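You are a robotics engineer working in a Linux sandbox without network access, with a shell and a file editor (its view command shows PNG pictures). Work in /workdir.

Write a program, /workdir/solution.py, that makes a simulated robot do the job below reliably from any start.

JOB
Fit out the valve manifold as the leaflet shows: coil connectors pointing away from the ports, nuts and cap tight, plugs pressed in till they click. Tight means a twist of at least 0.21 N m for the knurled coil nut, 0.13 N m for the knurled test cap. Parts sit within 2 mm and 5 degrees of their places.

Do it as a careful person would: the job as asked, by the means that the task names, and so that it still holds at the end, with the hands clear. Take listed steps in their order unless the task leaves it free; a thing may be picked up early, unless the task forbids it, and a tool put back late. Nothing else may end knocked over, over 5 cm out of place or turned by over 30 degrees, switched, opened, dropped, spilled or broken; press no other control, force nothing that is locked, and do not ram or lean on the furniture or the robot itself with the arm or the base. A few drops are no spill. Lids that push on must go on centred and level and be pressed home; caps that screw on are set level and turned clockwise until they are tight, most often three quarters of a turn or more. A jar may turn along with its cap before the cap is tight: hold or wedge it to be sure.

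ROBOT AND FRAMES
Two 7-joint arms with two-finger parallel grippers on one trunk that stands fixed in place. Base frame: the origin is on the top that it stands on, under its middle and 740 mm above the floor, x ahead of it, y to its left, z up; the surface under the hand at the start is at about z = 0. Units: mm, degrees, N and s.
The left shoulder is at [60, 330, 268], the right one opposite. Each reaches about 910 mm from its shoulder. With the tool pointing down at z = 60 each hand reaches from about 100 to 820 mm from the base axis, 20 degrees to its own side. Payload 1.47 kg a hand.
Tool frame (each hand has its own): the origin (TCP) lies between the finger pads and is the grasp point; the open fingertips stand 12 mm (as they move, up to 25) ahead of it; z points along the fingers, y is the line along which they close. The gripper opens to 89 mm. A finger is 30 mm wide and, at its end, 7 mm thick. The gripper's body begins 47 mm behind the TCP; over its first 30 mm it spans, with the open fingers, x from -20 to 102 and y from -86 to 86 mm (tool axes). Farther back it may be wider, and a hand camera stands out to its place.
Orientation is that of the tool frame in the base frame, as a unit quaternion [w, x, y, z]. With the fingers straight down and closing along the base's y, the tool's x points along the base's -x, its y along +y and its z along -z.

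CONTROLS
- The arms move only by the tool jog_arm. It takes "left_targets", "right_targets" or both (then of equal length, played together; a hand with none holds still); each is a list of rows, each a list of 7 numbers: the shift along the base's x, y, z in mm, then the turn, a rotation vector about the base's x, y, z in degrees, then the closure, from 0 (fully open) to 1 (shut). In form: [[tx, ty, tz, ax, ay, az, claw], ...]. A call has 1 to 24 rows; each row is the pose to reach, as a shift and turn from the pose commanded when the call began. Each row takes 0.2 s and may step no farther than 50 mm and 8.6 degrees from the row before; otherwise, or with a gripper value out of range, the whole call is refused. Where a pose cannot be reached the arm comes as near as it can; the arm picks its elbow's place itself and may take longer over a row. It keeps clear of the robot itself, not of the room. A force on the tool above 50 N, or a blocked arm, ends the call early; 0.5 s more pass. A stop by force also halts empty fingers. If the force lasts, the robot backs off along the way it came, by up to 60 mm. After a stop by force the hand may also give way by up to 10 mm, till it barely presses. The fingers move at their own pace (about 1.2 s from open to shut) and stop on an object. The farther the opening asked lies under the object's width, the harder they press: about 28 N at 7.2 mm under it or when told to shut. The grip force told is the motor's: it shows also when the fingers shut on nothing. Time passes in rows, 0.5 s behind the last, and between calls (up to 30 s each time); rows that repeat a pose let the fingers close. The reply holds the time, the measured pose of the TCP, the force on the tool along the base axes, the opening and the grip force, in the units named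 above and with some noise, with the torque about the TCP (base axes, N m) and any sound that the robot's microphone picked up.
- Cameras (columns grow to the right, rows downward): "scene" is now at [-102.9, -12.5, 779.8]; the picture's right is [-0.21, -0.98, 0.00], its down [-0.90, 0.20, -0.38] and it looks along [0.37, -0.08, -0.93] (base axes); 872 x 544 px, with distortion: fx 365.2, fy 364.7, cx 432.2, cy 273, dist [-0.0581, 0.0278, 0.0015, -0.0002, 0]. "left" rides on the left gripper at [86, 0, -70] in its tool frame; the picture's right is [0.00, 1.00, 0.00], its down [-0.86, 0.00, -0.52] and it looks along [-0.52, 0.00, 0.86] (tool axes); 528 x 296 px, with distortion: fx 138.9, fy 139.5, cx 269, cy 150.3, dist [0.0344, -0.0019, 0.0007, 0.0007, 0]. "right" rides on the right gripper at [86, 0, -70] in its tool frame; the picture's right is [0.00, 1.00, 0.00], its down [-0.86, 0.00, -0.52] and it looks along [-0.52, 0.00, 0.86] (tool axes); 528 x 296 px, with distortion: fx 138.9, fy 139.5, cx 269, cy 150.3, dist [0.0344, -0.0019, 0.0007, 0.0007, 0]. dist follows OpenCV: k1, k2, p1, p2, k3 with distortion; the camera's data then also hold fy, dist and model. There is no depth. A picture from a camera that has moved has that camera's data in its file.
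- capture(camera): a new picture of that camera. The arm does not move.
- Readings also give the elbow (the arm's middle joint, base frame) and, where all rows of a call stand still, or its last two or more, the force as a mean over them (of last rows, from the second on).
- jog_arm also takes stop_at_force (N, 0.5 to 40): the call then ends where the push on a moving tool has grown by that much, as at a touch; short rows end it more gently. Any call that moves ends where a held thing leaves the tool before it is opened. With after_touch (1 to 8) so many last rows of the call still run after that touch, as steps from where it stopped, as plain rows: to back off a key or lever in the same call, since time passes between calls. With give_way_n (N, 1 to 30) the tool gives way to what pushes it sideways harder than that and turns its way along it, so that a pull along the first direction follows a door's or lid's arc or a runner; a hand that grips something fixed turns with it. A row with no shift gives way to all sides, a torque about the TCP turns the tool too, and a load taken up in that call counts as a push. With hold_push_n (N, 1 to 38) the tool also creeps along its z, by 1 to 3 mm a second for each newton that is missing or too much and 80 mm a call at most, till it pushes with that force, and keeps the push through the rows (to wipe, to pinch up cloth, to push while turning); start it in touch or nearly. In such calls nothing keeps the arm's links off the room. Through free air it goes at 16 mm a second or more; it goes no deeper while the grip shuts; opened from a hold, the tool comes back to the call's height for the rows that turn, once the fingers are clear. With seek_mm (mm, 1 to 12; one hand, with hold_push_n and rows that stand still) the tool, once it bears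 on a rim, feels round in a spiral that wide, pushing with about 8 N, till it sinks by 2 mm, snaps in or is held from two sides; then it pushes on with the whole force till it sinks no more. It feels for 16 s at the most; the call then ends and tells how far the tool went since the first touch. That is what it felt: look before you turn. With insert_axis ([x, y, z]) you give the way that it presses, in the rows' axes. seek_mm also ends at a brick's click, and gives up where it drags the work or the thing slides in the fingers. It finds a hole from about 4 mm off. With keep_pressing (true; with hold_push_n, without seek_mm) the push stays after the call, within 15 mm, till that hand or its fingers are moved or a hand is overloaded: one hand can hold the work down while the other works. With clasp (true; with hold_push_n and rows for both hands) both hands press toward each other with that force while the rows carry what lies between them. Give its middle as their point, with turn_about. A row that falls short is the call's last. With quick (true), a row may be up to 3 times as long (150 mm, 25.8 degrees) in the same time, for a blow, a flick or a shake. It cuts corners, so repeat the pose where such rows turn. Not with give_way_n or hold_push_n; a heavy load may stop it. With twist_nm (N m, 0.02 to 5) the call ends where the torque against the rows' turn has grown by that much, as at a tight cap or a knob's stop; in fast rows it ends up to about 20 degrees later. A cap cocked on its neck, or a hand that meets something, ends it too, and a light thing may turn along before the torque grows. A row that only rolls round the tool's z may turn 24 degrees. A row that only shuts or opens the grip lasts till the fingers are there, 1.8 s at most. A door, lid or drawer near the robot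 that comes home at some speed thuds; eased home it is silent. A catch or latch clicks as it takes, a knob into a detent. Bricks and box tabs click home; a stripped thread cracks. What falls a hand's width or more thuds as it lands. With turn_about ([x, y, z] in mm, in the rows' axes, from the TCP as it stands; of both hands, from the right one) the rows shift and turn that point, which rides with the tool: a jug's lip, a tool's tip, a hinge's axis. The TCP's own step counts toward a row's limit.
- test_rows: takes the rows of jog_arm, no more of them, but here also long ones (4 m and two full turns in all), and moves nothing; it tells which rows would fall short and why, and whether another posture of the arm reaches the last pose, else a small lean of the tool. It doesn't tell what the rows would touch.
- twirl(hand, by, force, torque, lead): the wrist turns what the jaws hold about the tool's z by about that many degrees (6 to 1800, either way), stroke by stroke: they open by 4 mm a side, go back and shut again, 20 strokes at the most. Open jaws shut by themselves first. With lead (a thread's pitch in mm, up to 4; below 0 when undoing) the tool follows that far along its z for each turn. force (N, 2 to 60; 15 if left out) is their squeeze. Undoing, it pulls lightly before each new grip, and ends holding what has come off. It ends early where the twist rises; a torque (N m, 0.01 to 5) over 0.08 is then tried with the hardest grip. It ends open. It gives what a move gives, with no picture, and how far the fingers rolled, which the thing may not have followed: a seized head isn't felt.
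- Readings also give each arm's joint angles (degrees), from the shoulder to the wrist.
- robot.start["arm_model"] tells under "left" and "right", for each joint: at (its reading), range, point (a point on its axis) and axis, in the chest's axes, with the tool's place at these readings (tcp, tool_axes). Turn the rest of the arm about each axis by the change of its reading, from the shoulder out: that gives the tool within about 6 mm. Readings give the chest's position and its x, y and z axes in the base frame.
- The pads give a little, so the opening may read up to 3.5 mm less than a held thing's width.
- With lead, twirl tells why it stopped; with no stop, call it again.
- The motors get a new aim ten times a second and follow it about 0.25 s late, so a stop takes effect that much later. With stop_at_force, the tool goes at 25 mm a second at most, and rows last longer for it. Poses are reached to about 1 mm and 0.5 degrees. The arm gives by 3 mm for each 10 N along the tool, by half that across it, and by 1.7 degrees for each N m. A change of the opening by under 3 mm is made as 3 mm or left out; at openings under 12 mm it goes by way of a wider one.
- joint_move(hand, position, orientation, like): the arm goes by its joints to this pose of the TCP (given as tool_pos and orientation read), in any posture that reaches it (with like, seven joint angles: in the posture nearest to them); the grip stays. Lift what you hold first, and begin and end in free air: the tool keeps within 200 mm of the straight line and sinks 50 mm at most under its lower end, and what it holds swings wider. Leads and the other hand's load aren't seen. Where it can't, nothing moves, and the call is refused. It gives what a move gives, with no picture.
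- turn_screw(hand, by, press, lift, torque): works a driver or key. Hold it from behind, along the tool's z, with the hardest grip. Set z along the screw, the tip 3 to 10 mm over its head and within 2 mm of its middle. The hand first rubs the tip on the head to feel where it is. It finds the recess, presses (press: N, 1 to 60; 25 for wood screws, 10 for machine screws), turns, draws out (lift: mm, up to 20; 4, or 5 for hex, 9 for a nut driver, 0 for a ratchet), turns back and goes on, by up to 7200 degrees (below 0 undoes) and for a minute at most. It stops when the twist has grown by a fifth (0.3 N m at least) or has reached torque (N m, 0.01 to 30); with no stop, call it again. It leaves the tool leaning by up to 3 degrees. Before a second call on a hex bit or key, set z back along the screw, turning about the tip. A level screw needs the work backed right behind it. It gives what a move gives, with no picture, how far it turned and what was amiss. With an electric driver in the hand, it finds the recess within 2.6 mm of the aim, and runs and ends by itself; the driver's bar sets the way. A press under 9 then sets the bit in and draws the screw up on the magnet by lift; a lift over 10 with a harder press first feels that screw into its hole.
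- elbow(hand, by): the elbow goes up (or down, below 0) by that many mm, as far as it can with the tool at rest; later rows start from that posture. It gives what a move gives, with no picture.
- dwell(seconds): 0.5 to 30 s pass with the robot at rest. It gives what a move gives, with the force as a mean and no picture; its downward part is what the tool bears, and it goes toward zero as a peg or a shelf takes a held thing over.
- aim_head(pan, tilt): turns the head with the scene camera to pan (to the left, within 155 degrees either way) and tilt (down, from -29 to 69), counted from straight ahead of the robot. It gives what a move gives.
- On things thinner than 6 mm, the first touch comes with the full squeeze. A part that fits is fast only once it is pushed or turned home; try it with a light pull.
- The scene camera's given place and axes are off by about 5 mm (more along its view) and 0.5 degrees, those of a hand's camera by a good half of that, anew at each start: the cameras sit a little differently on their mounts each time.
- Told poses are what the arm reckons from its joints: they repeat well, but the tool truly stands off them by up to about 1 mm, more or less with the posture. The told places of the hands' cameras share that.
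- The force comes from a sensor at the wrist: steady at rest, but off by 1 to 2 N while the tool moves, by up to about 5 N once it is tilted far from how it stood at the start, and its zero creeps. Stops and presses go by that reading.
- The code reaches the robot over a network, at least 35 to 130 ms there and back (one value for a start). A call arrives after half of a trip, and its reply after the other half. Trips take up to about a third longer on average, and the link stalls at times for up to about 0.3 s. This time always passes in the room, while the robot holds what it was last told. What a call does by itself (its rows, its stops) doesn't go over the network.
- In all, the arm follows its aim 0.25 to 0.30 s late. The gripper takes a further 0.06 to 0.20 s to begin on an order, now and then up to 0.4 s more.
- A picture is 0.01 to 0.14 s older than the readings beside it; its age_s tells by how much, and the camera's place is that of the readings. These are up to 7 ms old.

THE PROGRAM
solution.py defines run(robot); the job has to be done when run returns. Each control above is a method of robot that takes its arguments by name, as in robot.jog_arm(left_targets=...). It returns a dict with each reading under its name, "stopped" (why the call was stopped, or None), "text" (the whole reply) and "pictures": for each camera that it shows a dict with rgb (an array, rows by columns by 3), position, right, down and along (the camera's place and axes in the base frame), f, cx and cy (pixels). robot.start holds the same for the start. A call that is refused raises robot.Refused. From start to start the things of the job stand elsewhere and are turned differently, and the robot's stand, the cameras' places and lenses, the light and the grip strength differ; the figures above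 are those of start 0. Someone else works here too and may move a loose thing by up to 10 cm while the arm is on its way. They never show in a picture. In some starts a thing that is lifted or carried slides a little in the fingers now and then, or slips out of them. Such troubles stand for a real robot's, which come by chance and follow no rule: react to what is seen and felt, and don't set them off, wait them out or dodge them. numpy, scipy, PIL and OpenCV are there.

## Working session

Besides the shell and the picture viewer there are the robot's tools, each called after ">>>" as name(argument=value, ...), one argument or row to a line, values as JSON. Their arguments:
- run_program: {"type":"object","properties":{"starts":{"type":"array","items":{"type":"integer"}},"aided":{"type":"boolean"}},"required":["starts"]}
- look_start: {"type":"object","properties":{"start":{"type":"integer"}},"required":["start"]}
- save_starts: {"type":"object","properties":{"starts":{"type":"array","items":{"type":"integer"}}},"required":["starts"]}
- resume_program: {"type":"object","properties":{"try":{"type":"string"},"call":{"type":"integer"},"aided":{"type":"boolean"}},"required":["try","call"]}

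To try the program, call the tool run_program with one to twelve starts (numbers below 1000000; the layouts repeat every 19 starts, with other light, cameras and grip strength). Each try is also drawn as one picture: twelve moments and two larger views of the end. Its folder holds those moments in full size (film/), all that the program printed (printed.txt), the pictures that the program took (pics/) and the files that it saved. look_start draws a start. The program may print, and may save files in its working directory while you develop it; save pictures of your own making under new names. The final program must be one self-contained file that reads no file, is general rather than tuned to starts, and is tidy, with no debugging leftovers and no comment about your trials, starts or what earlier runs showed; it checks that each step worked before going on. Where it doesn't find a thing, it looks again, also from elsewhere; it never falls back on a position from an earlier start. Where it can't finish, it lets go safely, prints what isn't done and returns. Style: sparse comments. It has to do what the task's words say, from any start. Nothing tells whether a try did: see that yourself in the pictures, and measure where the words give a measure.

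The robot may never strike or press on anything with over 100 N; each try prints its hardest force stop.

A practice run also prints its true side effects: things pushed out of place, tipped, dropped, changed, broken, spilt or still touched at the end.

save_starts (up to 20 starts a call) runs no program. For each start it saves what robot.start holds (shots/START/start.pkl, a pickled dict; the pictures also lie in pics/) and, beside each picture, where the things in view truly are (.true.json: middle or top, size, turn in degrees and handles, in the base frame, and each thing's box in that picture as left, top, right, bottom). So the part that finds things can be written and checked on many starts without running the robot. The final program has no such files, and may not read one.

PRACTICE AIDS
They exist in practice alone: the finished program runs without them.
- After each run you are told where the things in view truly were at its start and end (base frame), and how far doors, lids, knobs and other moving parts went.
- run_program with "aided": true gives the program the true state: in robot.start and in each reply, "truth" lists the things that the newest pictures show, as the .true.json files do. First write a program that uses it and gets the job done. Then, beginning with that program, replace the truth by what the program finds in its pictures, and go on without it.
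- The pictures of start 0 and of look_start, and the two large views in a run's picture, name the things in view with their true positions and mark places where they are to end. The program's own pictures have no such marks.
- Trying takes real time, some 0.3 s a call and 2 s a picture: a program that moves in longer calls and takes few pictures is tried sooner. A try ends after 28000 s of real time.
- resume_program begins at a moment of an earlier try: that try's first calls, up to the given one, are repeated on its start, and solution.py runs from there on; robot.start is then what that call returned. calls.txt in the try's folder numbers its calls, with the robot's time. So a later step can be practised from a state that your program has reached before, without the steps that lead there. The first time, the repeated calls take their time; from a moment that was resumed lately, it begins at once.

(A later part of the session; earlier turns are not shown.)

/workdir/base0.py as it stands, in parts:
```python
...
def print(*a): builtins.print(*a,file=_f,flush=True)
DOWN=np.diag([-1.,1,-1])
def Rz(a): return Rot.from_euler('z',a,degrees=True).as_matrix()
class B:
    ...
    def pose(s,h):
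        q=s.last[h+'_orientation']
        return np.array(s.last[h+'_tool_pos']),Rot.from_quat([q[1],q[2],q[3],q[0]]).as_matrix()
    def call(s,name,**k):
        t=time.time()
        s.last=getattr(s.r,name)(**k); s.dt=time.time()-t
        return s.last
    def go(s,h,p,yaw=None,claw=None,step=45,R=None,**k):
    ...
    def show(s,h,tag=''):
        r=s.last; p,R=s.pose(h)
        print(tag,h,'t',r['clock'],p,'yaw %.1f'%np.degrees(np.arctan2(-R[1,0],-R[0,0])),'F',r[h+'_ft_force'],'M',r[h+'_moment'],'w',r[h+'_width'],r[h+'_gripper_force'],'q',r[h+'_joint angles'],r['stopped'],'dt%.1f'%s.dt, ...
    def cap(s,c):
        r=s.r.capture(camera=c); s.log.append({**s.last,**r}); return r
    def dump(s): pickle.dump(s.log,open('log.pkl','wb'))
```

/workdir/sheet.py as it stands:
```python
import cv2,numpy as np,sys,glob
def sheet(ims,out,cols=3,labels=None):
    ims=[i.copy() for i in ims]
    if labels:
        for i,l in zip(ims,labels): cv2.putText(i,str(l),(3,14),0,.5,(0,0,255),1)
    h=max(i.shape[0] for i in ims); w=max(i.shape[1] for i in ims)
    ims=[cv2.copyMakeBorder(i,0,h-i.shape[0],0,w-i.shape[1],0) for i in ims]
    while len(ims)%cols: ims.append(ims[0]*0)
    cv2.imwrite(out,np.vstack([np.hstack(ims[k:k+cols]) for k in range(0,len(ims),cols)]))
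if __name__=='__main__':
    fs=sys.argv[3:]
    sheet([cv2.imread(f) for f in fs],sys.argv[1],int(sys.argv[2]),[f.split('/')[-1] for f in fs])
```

View /workdir/v/a.png

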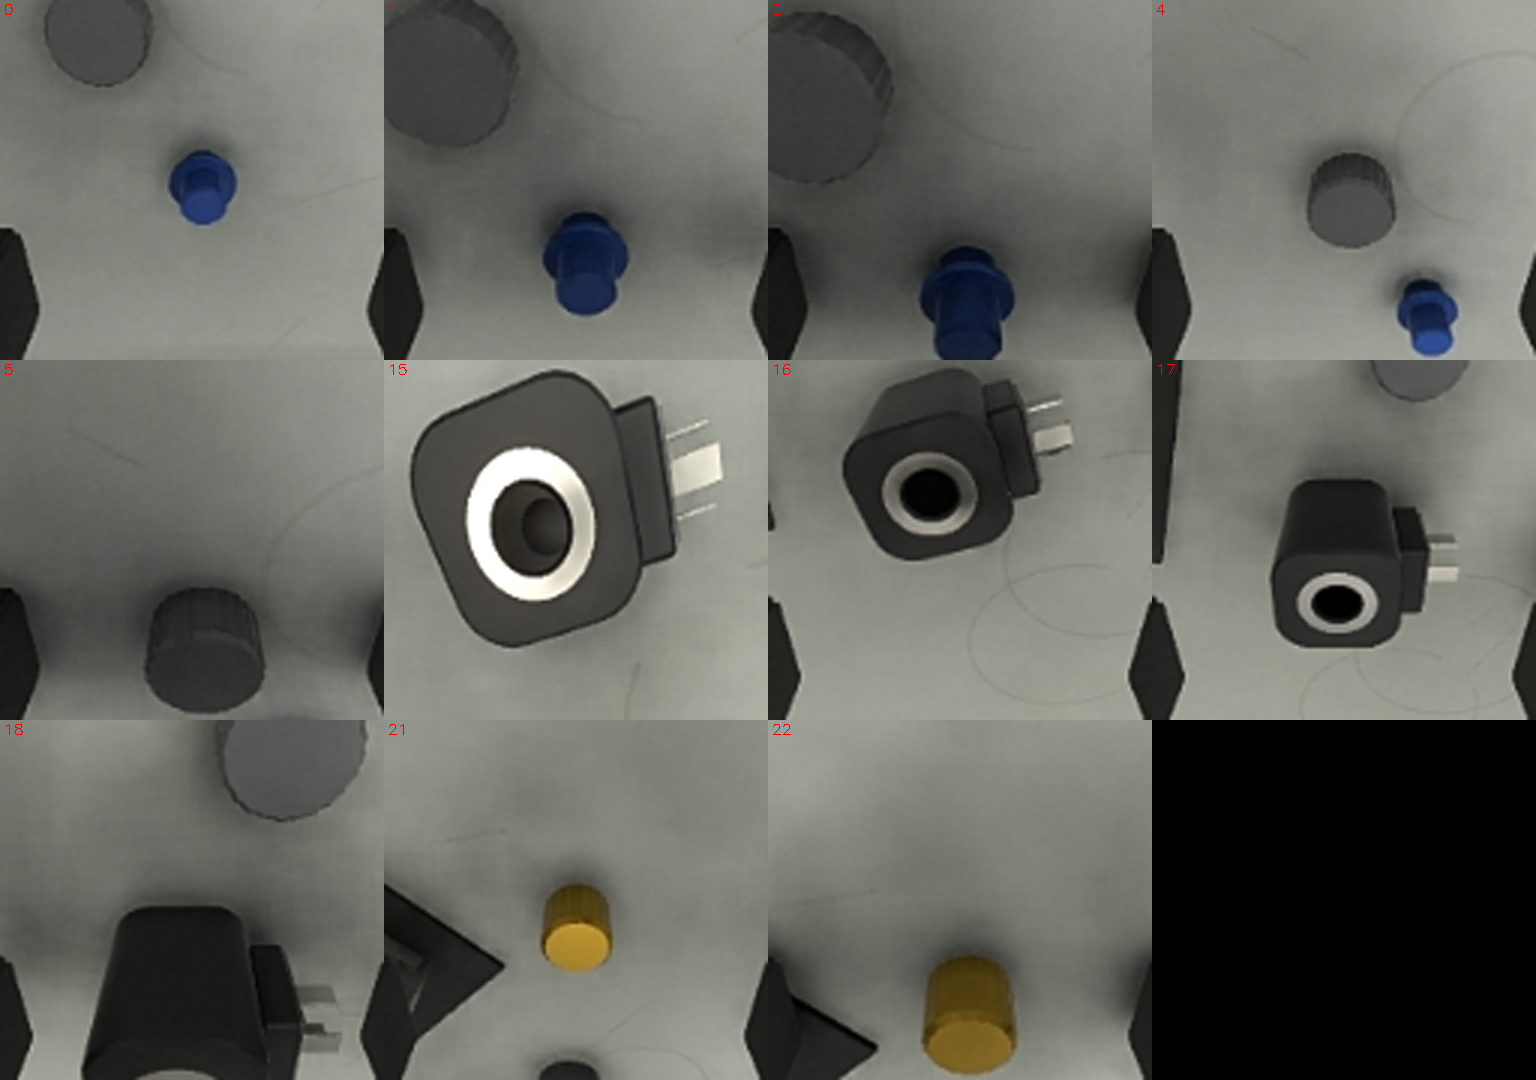

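View /workdir/v/b.png

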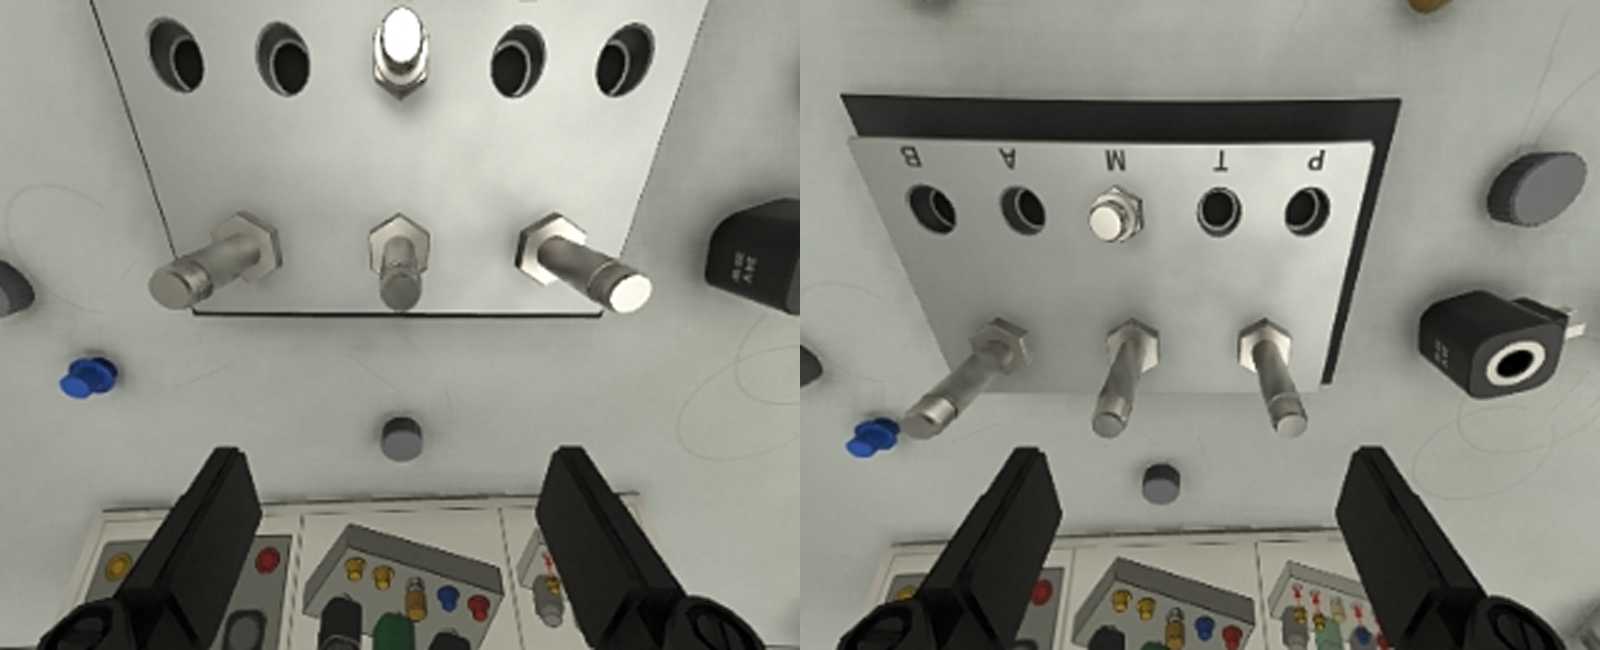

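```bash
cd /workdir; cat base0.py > solution.py; cat >> solution.py <<'E'
def run(robot):
    b=B(robot)
    b.go('right',[380,-300,250],0)
    b.go('left',[300,-50,200],0)
    # calibration views
    for p,y in [([300,-50,130],0),([300,-50,130],30),([265,0,130],60),([265,0,130],90),([265,0,130],120),([220,-30,130],150),([200,-50,130],180),([200,-50,200],180),([265,0,200],90),([300,-50,200],0)]:
        b.go('left',p,y); b.cap('left')
    # mast views
    for p,y in [([250,100,200],90),([200,0,200],170),([200,0,350],170),([170,140,300],190),([120,180,150],200)]:
        b.go('left',p,y); b.cap('left')
    b.go('left',[250,150,300],150)
    b.go('left',[300,150,330],0)
    # other hand seen from the side
    b.go('left',[300,120,330],90)
    b.go('right',[300,-200,130],-90)
    R=Rot.from_euler('x',58.9,degrees=True).as_matrix()@Rz(90)@DOWN
    R=Rot.from_euler('x',-58.9,degrees=True).as_matrix()@Rz(-90)@DOWN
    b.go('left',[300,250,250],0)
    b.go('left',[300,250,250],R=Rot.from_euler('x',-40,degrees=True).as_matrix()@Rz(-30)@DOWN)
    b.cap('left')
    b.dump()
E
```

```text
(no output)
```

```bash
cd /workdir; cat base0.py > solution.py; cat >> solution.py <<'E'
def jm(b,h,p,R,like=None):
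    q=Rot.from_matrix(R).as_quat(); k={'like':like} if like else {}
    try:
        b.call('joint_move',hand=h,position=list(map(float,p)),orientation=[float(q[3]),*map(float,q[:3])],**k); b.show(h,'JM')
    except b.r.Refused as e: print('refused',e)
def run(robot):
    b=B(robot)
    b.go('right',[380,-350,250],0)
    b.go('left',[300,-50,200],0)
    for p,y in [([300,-50,130],0),([300,-50,130],30),([265,0,130],60),([265,0,130],90),([265,0,130],120),([220,-30,130],150),([200,-50,130],180),([200,-50,200],180),([265,0,200],90),([300,-50,200],0)]:
        b.go('left',p,y); b.cap('left')
    for p,y in [([250,100,200],90),([220,0,200],170),([220,0,350],170),([200,140,300],190),([150,180,150],200)]:
        b.go('left',p,y); b.cap('left')
    b.go('left',[250,150,300],150)
    b.go('left',[300,150,400],90)
    los=np.array([.6,0,-.8]); z=np.array([0,-1.,0]); R=np.c_[los,np.cross(z,los),z]
    jm(b,'left',np.array([-100,-20,780])+los*330,R)
    b.call('aim_head',pan=0,tilt=53)
    for c in (0,.48,.66,.8):
        b.go('left',b.pose('left')[0],claw=c); b.call('dwell',seconds=1); b.show('left'); b.cap('scene')
    jm(b,'left',np.array([-100,-20,780])+los*330,R@Rz(90))
    b.cap('scene')
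    b.dump()
E
```

```text
(no output)
```

>>> run_program(
  starts=[0],
  aided=true,
)

```text
start 0: the program ran to its end; ended at 61 s after 50 calls; force stops 0; side effects: none; picture: runs/006_start0/film.png
truly, at the start (base frame, mm): solenoid coil middle [294.0, 136.0, 22.0], turned 17.0 degrees; solenoid coil middle [99.0, 155.0, 22.0], turned 155.0 degrees; solenoid coil middle [291.0, 238.0, 22.0], turned -46.0 degrees; knurled coil nut middle [229.0, 130.0, 8.0], turned -145.0 degrees; knurled coil nut middle [319.0, -258.0, 8.0], turned -179.0 degrees; knurled coil nut middle [420.0, -47.0, 8.0], turned 40.0 degrees; knurled test cap middle [160.0, 66.0, 10.0], turned 12.0 degrees; port plug middle [189.0, -341.0, 12.0], turned 144.0 degrees; port plug middle [370.0, -229.0, 12.0], turned -57.0 degrees; port plug middle [168.0, -222.0, 12.0], turned 148.0 degrees; port plug middle [158.0, -118.0, 12.0], turned 162.0 degrees; leaflet middle [582.0, -68.0, 133.0], turned -87.0 degrees; valve manifold middle [265.0, -50.0, 50.0], turned -90.0 degrees; insulating tape middle [600.0, -600.0, 10.0], turned -90.0 degrees; box of nitrile gloves middle [620.0, 480.0, 33.0], turned -84.0 degrees
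truly, at the end (base frame, mm): solenoid coil middle [294.0, 136.0, 22.0], turned 17.0 degrees; solenoid coil middle [99.0, 155.0, 22.0], turned 155.0 degrees; solenoid coil middle [291.0, 238.0, 22.0], turned -46.0 degrees; knurled coil nut middle [229.0, 130.0, 8.0], turned -145.0 degrees; knurled coil nut middle [319.0, -258.0, 8.0], turned -179.0 degrees; knurled coil nut middle [420.0, -47.0, 8.0], turned 40.0 degrees; knurled test cap middle [160.0, 66.0, 10.0], turned 12.0 degrees; port plug middle [189.0, -341.0, 12.0], turned 144.0 degrees; port plug middle [370.0, -229.0, 12.0], turned -57.0 degrees; port plug middle [168.0, -222.0, 12.0], turned 148.0 degrees; port plug middle [158.0, -118.0, 12.0], turned 162.0 degrees; leaflet middle [582.0, -68.0, 133.0], turned -87.0 degrees; valve manifold middle [265.0, -50.0, 50.0], turned -90.0 degrees; insulating tape middle [600.0, -600.0, 10.0], turned -90.0 degrees
```

```bash
cd /workdir; R=$(ls -d runs/* | tail -1); cut -c1-200 $R/out.txt | sed 's/F \[.*\] w/w/' | tail -22; python3 - $R <<'E'
import sys,pickle,cv2,numpy as np
from sheet import sheet
L=pickle.load(open(sys.argv[1]+'/log.pkl','rb'))
ims=[list(l['pictures'].values())[0]['rgb'][:,:,::-1] for l in L]
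sheet(ims[9:15],'v/a.png',3)
sheet([i[100:450,150:600] for i in ims[15:]],'v/b.png',3)
E
```

```text
 left t 13.7 [220.1 -30.  129.5] yaw 150.2 w 88.8 0.2 q [47.8, -6.2, 18.2, 141.2, 2.4, 44.8, 34.4] None dt1.9 []
 left t 15.5 [200.  -50.1 130.1] yaw 180.0 w 88.8 0.1 q [47.4, -4.2, 22.3, 138.7, 2.0, 45.3, 68.3] None dt1.6 []
 left t 16.7 [199.8 -50.  199.8] yaw 179.8 w 88.8 0.0 q [51.8, -11.1, 17.1, 133.2, 4.0, 57.3, 66.4] None dt1.1 []
 left t 19.8 [265.5   0.4 199.9] yaw 90.2 w 88.8 0.0 q [54.7, -13.9, 3.2, 136.4, 0.9, 57.2, -32.5] None dt2.8 []
 left t 22.8 [299.8 -50.6 199.8] yaw -0.1 w 88.8 0.0 q [58.7, -2.1, -0.8, 124.1, -0.3, 57.9, -122.1] None dt2.1 []
 left t 25.8 [249.2 101.1 199.7] yaw 90.3 w 88.8 0.0 q [47.2, -33.3, 2.7, 151.7, 2.1, 61.6, -41.2] None dt1.9 []
 left t 28.6 [220.9  -1.1 200.5] yaw 169.8 w 88.8 0.2 q [34.8, -19.7, 27.3, 139.2, 10.6, 59.3, 45.0] None dt1.8 []
 left t 30.2 [219.8   1.1 349.5] yaw 170.1 w 88.8 0.0 q [35.8, -24.0, 22.3, 118.4, 8.8, 83.8, 45.5] None dt1.0 []
 left t 31.9 [199.9 139.3 300.3] yaw -170.4 w 88.8 0.2 q [32.3, -51.2, 13.7, 143.9, 10.8, 86.5, 50.0] None dt1.0 []
 left t 33.5 [150.2 179.5 149.9] yaw -160.0 w 88.8 0.1 q [38.6, -70.2, 21.6, 174.4, 20.6, 75.7, 60.9] None dt0.9 []
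 left t 35.7 [249.9 150.3 300.3] yaw 150.0 w 88.8 0.0 q [40.5, -43.7, 1.7, 141.4, 1.7, 82.3, 11.5] None dt1.3 []
 left t 38.0 [299.8 150.  399.7] yaw 90.0 w 88.8 0.1 q [56.0, -33.6, -12.4, 118.0, -6.7, 94.7, -44.9] None dt1.5 []
JM left t 41.5 [ 97.8 -20.4 515.9] yaw -179.9 w 88.8 0.1 q [47.2, -52.5, -2.2, 154.2, -79.7, -44.9, -143.7] None dt3.3 []
 left t 43.7 [ 98.  -20.5 516. ] yaw -179.7 w 88.8 0.1 q [47.2, -52.4, -2.3, 154.1, -79.8, -44.9, -143.7] None dt0.6 []
 left t 45.3 [ 98.  -20.5 516. ] yaw -179.7 w 88.8 0.1 q [47.2, -52.4, -2.3, 154.1, -79.8, -44.9, -143.7] None dt2.1 []
 left t 46.9 [ 98.  -20.5 515.9] yaw -179.7 w 46.5 0.0 q [47.2, -52.4, -2.3, 154.2, -79.8, -44.9, -143.7] None dt1.0 []
 left t 48.5 [ 98.  -20.5 515.9] yaw -179.7 w 46.5 0.0 q [47.2, -52.4, -2.3, 154.2, -79.8, -44.9, -143.7] None dt0.9 []
 left t 49.9 [ 98.  -20.5 515.9] yaw -179.7 w 30.4 0.0 q [47.2, -52.4, -2.3, 154.2, -79.8, -44.9, -143.7] None dt0.9 []
 left t 51.5 [ 98.  -20.5 515.9] yaw -179.7 w 30.4 0.0 q [47.2, -52.4, -2.3, 154.2, -79.8, -44.9, -143.7] None dt1.0 []
 left t 53.0 [ 98.  -20.5 515.8] yaw -179.7 w 17.5 0.0 q [47.2, -52.4, -2.2, 154.2, -79.8, -44.9, -143.7] None dt1.3 []
 left t 54.6 [ 98.  -20.5 515.8] yaw -179.7 w 17.5 0.1 q [47.2, -52.4, -2.2, 154.2, -79.8, -44.9, -143.7] None dt1.4 []
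JM left t 60.9 [ 98.1 -20.3 516.7] yaw 179.9 w 17.5 0.0 q [44.6, -52.1, -1.0, 153.8, -79.7, -47.0, 127.0] None dt5.4 []
```

View /workdir/v/a.png

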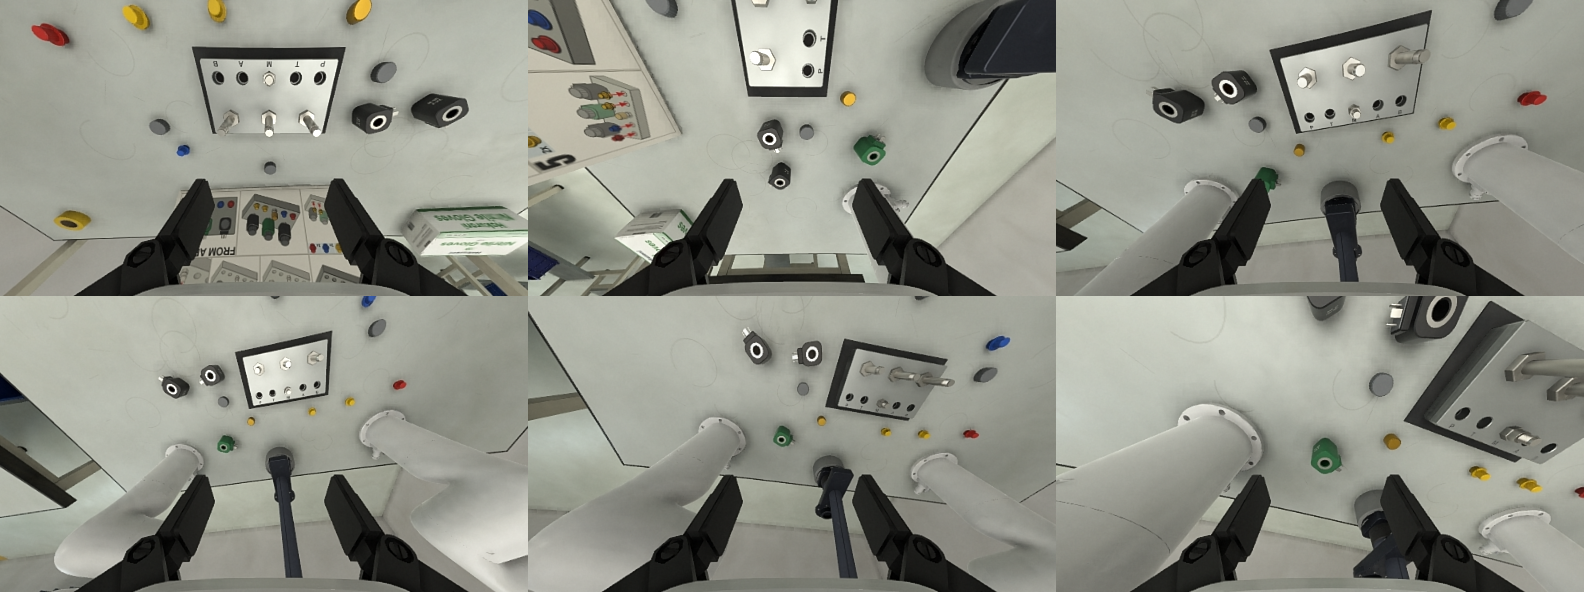

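View /workdir/v/b.png

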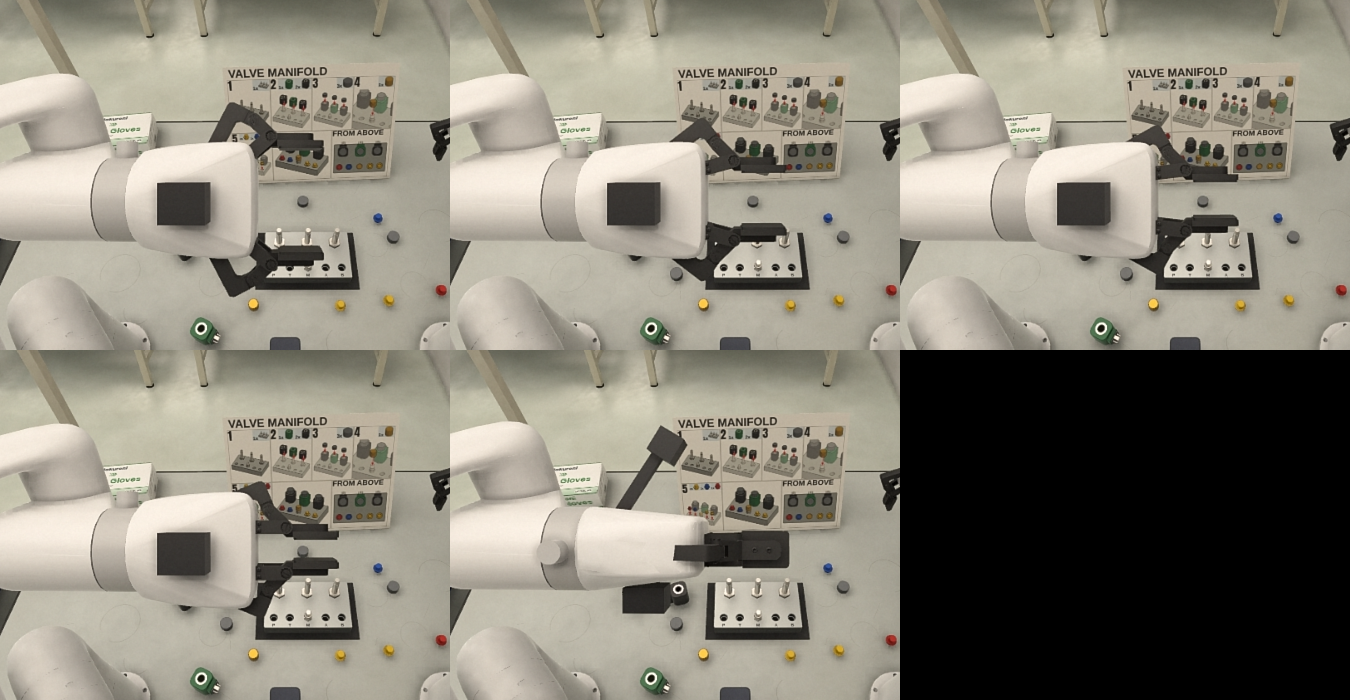

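```bash
cd /workdir; cat > geo.py <<'E'
import numpy as np,cv2,pickle
from scipy.spatial.transform import Rotation as Rot
np.set_printoptions(suppress=True,precision=2,linewidth=200)
def proj(p,X):
    X=np.asarray(X,float); c=(X-p['position'])@np.c_[p['right'],p['down'],p['along']]
    x,y=c[...,0]/c[...,2],c[...,1]/c[...,2]; k1,k2,p1,p2,k3=p['dist']; r=x*x+y*y; g=1+r*(k1+r*(k2+r*k3))
    return np.stack([p['f']*(x*g+2*p1*x*y+p2*(r+2*x*x))+p['cx'],p['fy']*(y*g+p1*(r+2*y*y)+2*p2*x*y)+p['cy']],-1)
def rect(p,o,u,v,ur,vr,k=4,grid=10):
    U,V=np.meshgrid(np.arange(ur[0],ur[1],1/k),np.arange(vr[0],vr[1],1/k))
    uv=proj(p,np.array(o)+U[...,None]*np.array(u)+V[...,None]*np.array(v)).astype('f4')
    im=cv2.remap(np.ascontiguousarray(p['rgb'][:,:,::-1]),uv[...,0],uv[...,1],cv2.INTER_CUBIC)
    if grid:
        for a in range(int(np.ceil(ur[0]/grid))*grid,int(ur[1]),grid):
            for b in range(int(np.ceil(vr[0]/grid))*grid,int(vr[1]),grid):
                cv2.circle(im,(int((a-ur[0])*k),int((b-vr[0])*k)),1,(0,0,255) if a and b else (0,255,0),-1)
            if a%(2*grid)==0: cv2.putText(im,str(a),(int((a-ur[0])*k)-8,12),0,.4,(255,0,0))
        for b in range(int(np.ceil(vr[0]/grid))*grid,int(vr[1]),grid):
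            if b%(2*grid)==0: cv2.putText(im,str(b),(0,int((b-vr[0])*k)+4),0,.4,(255,0,0))
    return im
def pose(l,h):
    q=l[h+'_orientation']; return np.array(l[h+'_tool_pos']),Rot.from_quat([q[1],q[2],q[3],q[0]]).as_matrix()
def load(r): return pickle.load(open(r+'/log.pkl','rb'))
E
python3 - <<'E'
from geo import *
from sheet import sheet
L=load('runs/006_start0')
out=[]
for i in (15,17,18,19):
    l=L[i]; p,R=pose(l,'left')
    im=rect(l['pictures']['scene'],p-(R[:,0]*15 if i<19 else 0),R[:,2],R[:,1] if i<19 else R[:,0],(-170,35),(-95,95) if i<19 else (-80,110),3.5)
    out.append((255*(im/255.)**.6).astype('u1'))
sheet(out,'v/a.png',2)
E
```

```text
(no output)
```

View /workdir/v/a.png

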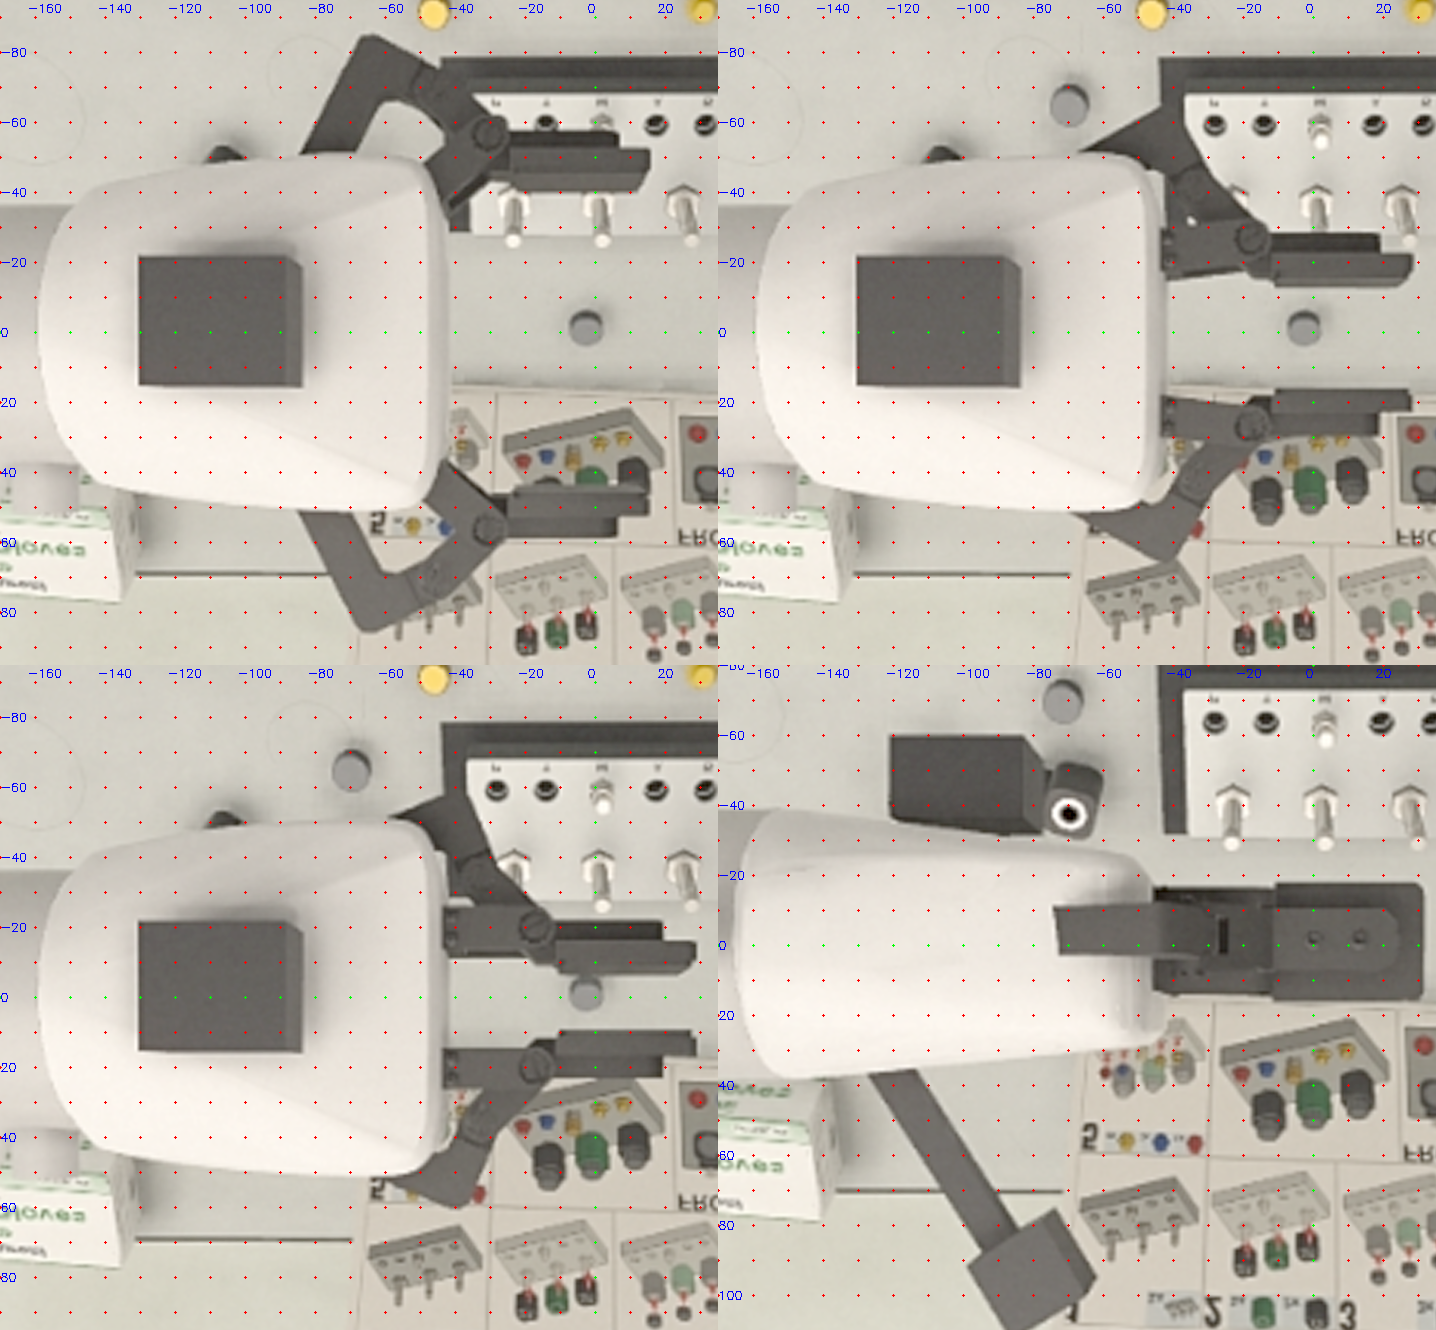

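```bash
cd /workdir; python3 - <<'E'
from geo import *
from sheet import sheet
L=load('runs/006_start0')
out=[]
for i in (0,6):
  for z in (33,):
    out.append(rect(L[i]['pictures']['left'],[265,-50,z],[0,1,0],[1,0,0],(-115,115),(-75,75),3.4))
L=load('runs/004_start0')
out.append(rect(L[1]['pictures']['left'],[265+27,-50,0],[0,1,0],[0,0,-1],(-115,115),(-120,30),3.4))
out.append(rect(L[2]['pictures']['left'],[265-28,-50,0],[0,1,0],[0,0,-1],(-115,115),(-120,30),3.4))
sheet(out,'v/a.png',2)
E
```

```text
(no output)
```

View /workdir/v/a.png

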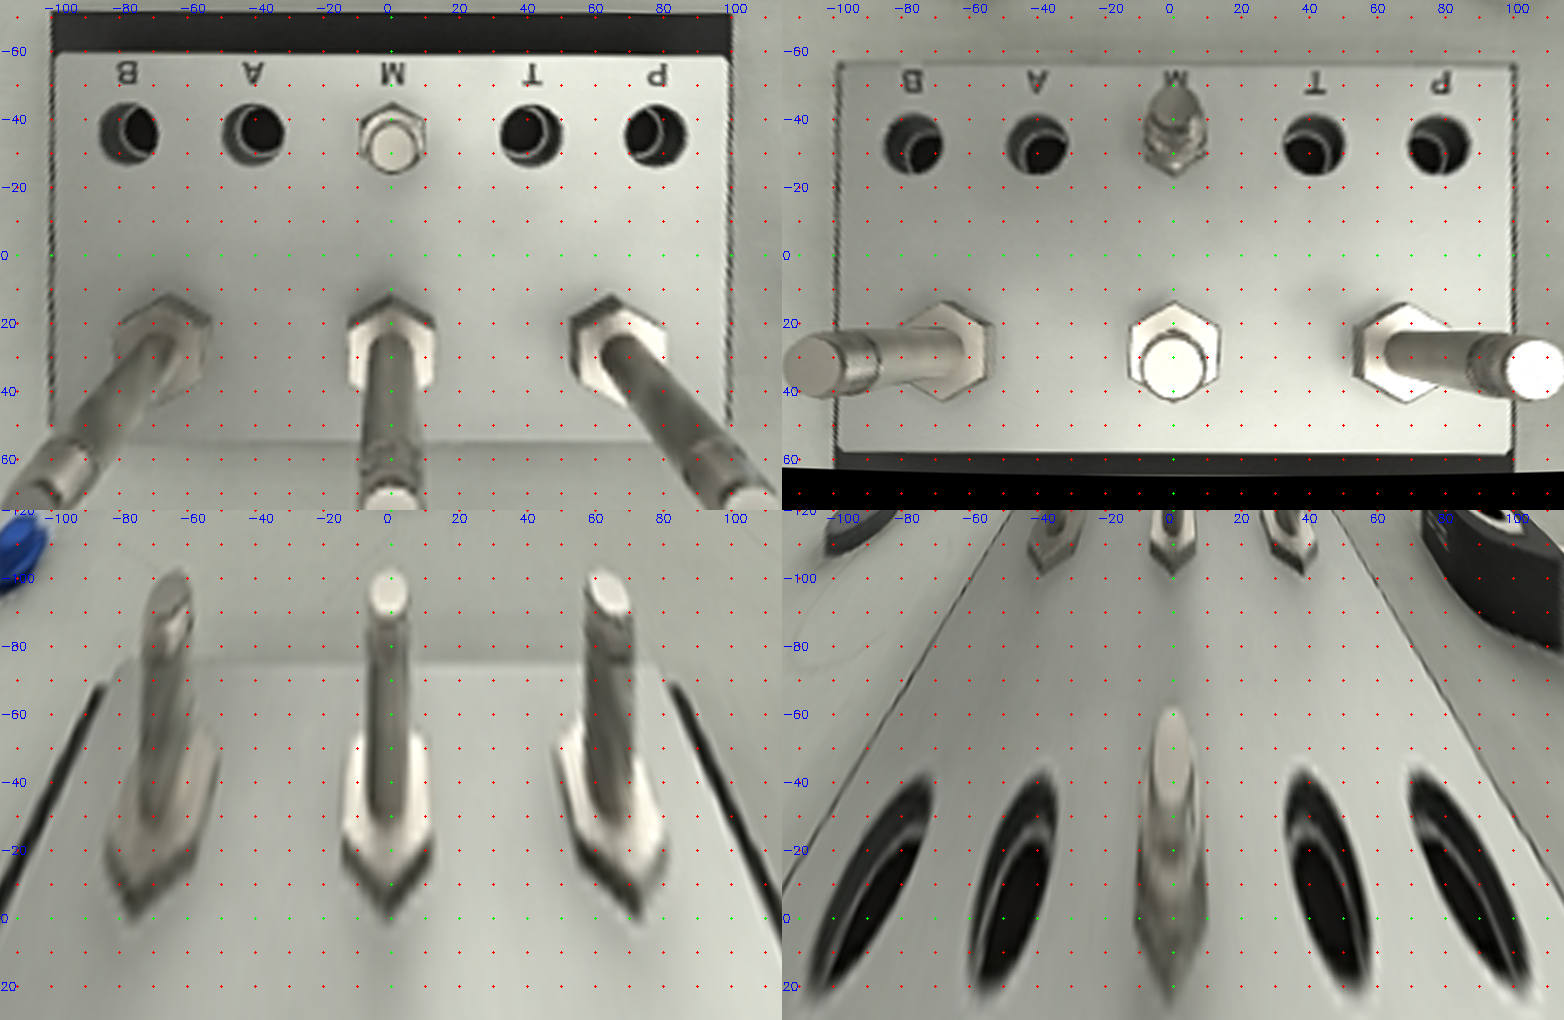

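```bash
cd /workdir; cat > fitman.py <<'E'
from geo import *
from scipy.optimize import least_squares
from scipy.ndimage import map_coordinates as mc
from sheet import sheet
import sys
def corr(p,c):
    A=np.c_[p['right'],p['down'],p['along']]; A2=A@Rot.from_rotvec(c[3:6],degrees=True).as_matrix()
    return {**p,'position':p['position']+A@c[:3],'right':A2[:,0],'down':A2[:,1],'along':A2[:,2],'f':p['f']*(1+c[6]/100),'fy':p['fy']*(1+c[7]/100)}
def circ(x,y,z,r,n=24):
    a=np.arange(n)*2*np.pi/n; N=np.c_[np.cos(a),np.sin(a),0*a]; return np.array([x,y,z])+r*N,N
def line(a,b,N,n):
    t=np.linspace(.08,.92,n)[:,None]; return np.array(a)*(1-t)+np.array(b)*t,np.tile(N,(n,1))
G=dict(top=39,px=-32,p1=40,p2=75,pr=8.5,hx=55,hy=95,sx=27,sy=64,sz=97,sr=5.5,mx=70,my=110,tz=62,tr=6,hexz=44,hexr=12,bias=0)
K=list(G)
def model(g):
    F=[]
    for y in (-g['p2'],-g['p1'],g['p1'],g['p2']): F.append((*circ(g['px'],y,g['top'],g['pr']),1,'port'))
    for s in(-1,1):
        F.append((*line([s*g['hx'],-90,g['top']],[s*g['hx'],90,g['top']],[s,0,0],20),-1,'top'))
        F.append((*line([-50,s*g['hy'],g['top']],[50,s*g['hy'],g['top']],[0,s,0],12),-1,'top'))
        F.append((*line([s*g['mx'],-100,3],[s*g['mx'],100,3],[s,0,0],20),1,'mat'))
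        F.append((*line([-60,s*g['my'],3],[60,s*g['my'],3],[0,s,0],12),1,'mat'))
    for y in (-g['sy'],0,g['sy']):
        F.append((*circ(g['sx'],y,g['sz'],g['sr'],16),0,'stem'))
        for k in range(6):
            a=np.radians(30+60*k); N=np.array([np.cos(a),np.sin(a),0]); T=np.cross([0,0,1],N); c=np.array([g['sx'],y,g['hexz']])+N*g['hexr']
            F.append((*line(c-T*5,c+T*5,N,3),-1,'hex'))
    F.append((*circ(g['px'],0,g['tz'],g['tr'],16),0,'test'))
    return np.vstack([f[0] for f in F]),np.vstack([f[1] for f in F]),np.concatenate([[f[2]]*len(f[0]) for f in F]),np.concatenate([[f[3]]*len(f[0]) for f in F])
def place(X,m): return X@Rot.from_euler('z',m[2],degrees=True).as_matrix().T+[m[0],m[1],0]
P=[l['pictures']['left'] for l in load('runs/006_start0')[:10]]+[l['pictures']['left'] for l in load('runs/005_start0')[7:15]]
gr=[cv2.cvtColor(p['rgb'],cv2.COLOR_RGB2GRAY).astype(float) for p in P]
x=np.r_[np.zeros(8),265,-50,0,[G[k] for k in K]]
for w in (5,4,3,2,2,1.5,1.5):
    X,N,S,nm=model(dict(zip(K,x[11:]))); obs=[]
    T=np.cross([0,0,1],N)
    for p,g in zip(P,gr):
        q=corr(p,x); uv=proj(q,place(X,x[8:11])); t=proj(q,place(X+.1*T,x[8:11]))-uv; o=proj(q,place(X+.1*N,x[8:11]))-uv
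        n=np.c_[t[:,1],-t[:,0]]; n/=np.linalg.norm(n,axis=1)[:,None]; n*=np.sign((n*o).sum(1))[:,None]
        s=np.arange(-w,w+.01,.125); pts=uv[:,None]+s[None,:,None]*n[:,None]
        f=lambda a: mc(g,[a[...,1],a[...,0]],order=3,mode='nearest')
        d=f(pts+.6*n[:,None])-f(pts-.6*n[:,None]); d=np.where(S[:,None]==0,abs(d),d*S[:,None])
        k=d.argmax(1); ok=(d.max(1)>14)&(k>0)&(k<len(s)-1)&(uv>5).all(1)&(uv[:,0]<522)&(uv[:,1]<178)
        obs.append((ok,(uv+s[k][:,None]*n),n))
    def res(x):
        X=place(model(dict(zip(K,x[11:])))[0],x[8:11])
        return np.concatenate([(((proj(corr(p,x),X)-e)*n).sum(1)+x[-1]*S)[ok] for p,(ok,e,n) in zip(P,obs)]+[[(x[11+K.index('hx')]-55)*10,(x[11+K.index('sz')]-97)*10]])
    r=least_squares(res,x,loss='cauchy',f_scale=w/6); x=r.x
    print(w,np.median(abs(r.fun)),len(r.fun))
print(x[:11]); print({k:round(v,2) for k,v in zip(K,x[11:].tolist())})
i=0
for (ok,e,n) in obs:
    f=r.fun[i:i+ok.sum()]; i+=ok.sum(); print(' '.join('%s %.2f'%(k,np.median(abs(f[nm[ok]==k]))) for k in ('port','top','mat','stem','hex','test') if (nm[ok]==k).any()))
out=[]
for j in (0,3,6,12):
    im=cv2.resize(P[j]['rgb'][:,:,::-1],None,fx=3,fy=3,interpolation=cv2.INTER_CUBIC)
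    for u in proj(corr(P[j],x),place(model(dict(zip(K,x[11:])))[0],x[8:11])): cv2.circle(im,tuple(int(round(a*3+1)) for a in u),1,(0,0,255),-1)
    out.append(im[:560,400:1200])
sheet(out,'v/a.png',2); np.save('cal0.npy',x)
E
time python3 fitman.py
```

```text
5 0.23908743735795507 4793
4 0.17808488510206688 5070
3 0.15303435603735693 5030
2 0.1663835512632399 4962
2 0.18475826681930432 4963
1.5 0.1770945829026262 4902
1.5 0.17284772879140795 4902
[ -0.89  -1.18   6.11  -0.25   0.43  -0.08   0.13   0.03 263.9  -49.78   0.04]
{'top': 34.19, 'px': -32.02, 'p1': 39.16, 'p2': 74.25, 'pr': 8.94, 'hx': 54.54, 'hy': 94.55, 'sx': 26.08, 'sy': 62.12, 'sz': 97.0, 'sr': 4.99, 'mx': 69.99, 'my': 114.9, 'tz': 62.68, 'tr': 4.93, 'hexz': 42.23, 'hexr': 11.03, 'bias': -0.2}
port 0.20 top 0.30 mat 0.20 stem 0.12 hex 0.17 test 0.26
port 0.17 top 0.17 mat 0.05 stem 0.12 hex 0.20 test 0.26
port 0.08 top 0.20 mat 0.20 stem 0.13 hex 0.09 test 0.26
port 0.08 top 0.18 mat 0.18 stem 0.13 hex 0.17 test 0.13
port 0.17 top 0.17 mat 0.07 stem 0.13 hex 0.17 test 0.12
port 0.17 top 0.20 mat 0.07 stem 0.13 hex 0.17 test 0.13
port 0.18 top 0.32 mat 0.32 stem 0.25 hex 0.17 test 0.62
port 0.17 top 0.17 mat 0.17 stem 0.13 hex 0.08 test 0.13
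port 0.08 top 0.08 mat 0.17 stem 0.13 hex 0.20 test 0.13
port 0.08 top 0.17 mat 0.08 stem 0.13 hex 0.08 test 0.13
port 0.17 top 0.20 mat 0.32 stem 0.19 hex 0.17 test 0.19
port 0.18 top 0.18 mat 0.18 stem 0.13 hex 0.17 test 0.12
port 0.30 top 0.20 mat 0.18 stem 0.12 hex 0.21 test 0.13
port 0.20 top 0.20 mat 0.17 stem 0.25 hex 0.20 test 0.24
port 0.32 top 0.17 mat 0.19 stem 0.13 hex 0.18
port 0.17 top 0.08 mat 0.08 stem 0.13 hex 0.17 test 0.38
port 0.17 top 0.17 mat 0.19 stem 0.13 hex 0.17 test 0.13
port 0.20 top 0.17 mat 0.17 stem 0.19 hex 0.08 test 0.13
real	0m5.645s
user	0m8.774s
sys	0m0.267s
```

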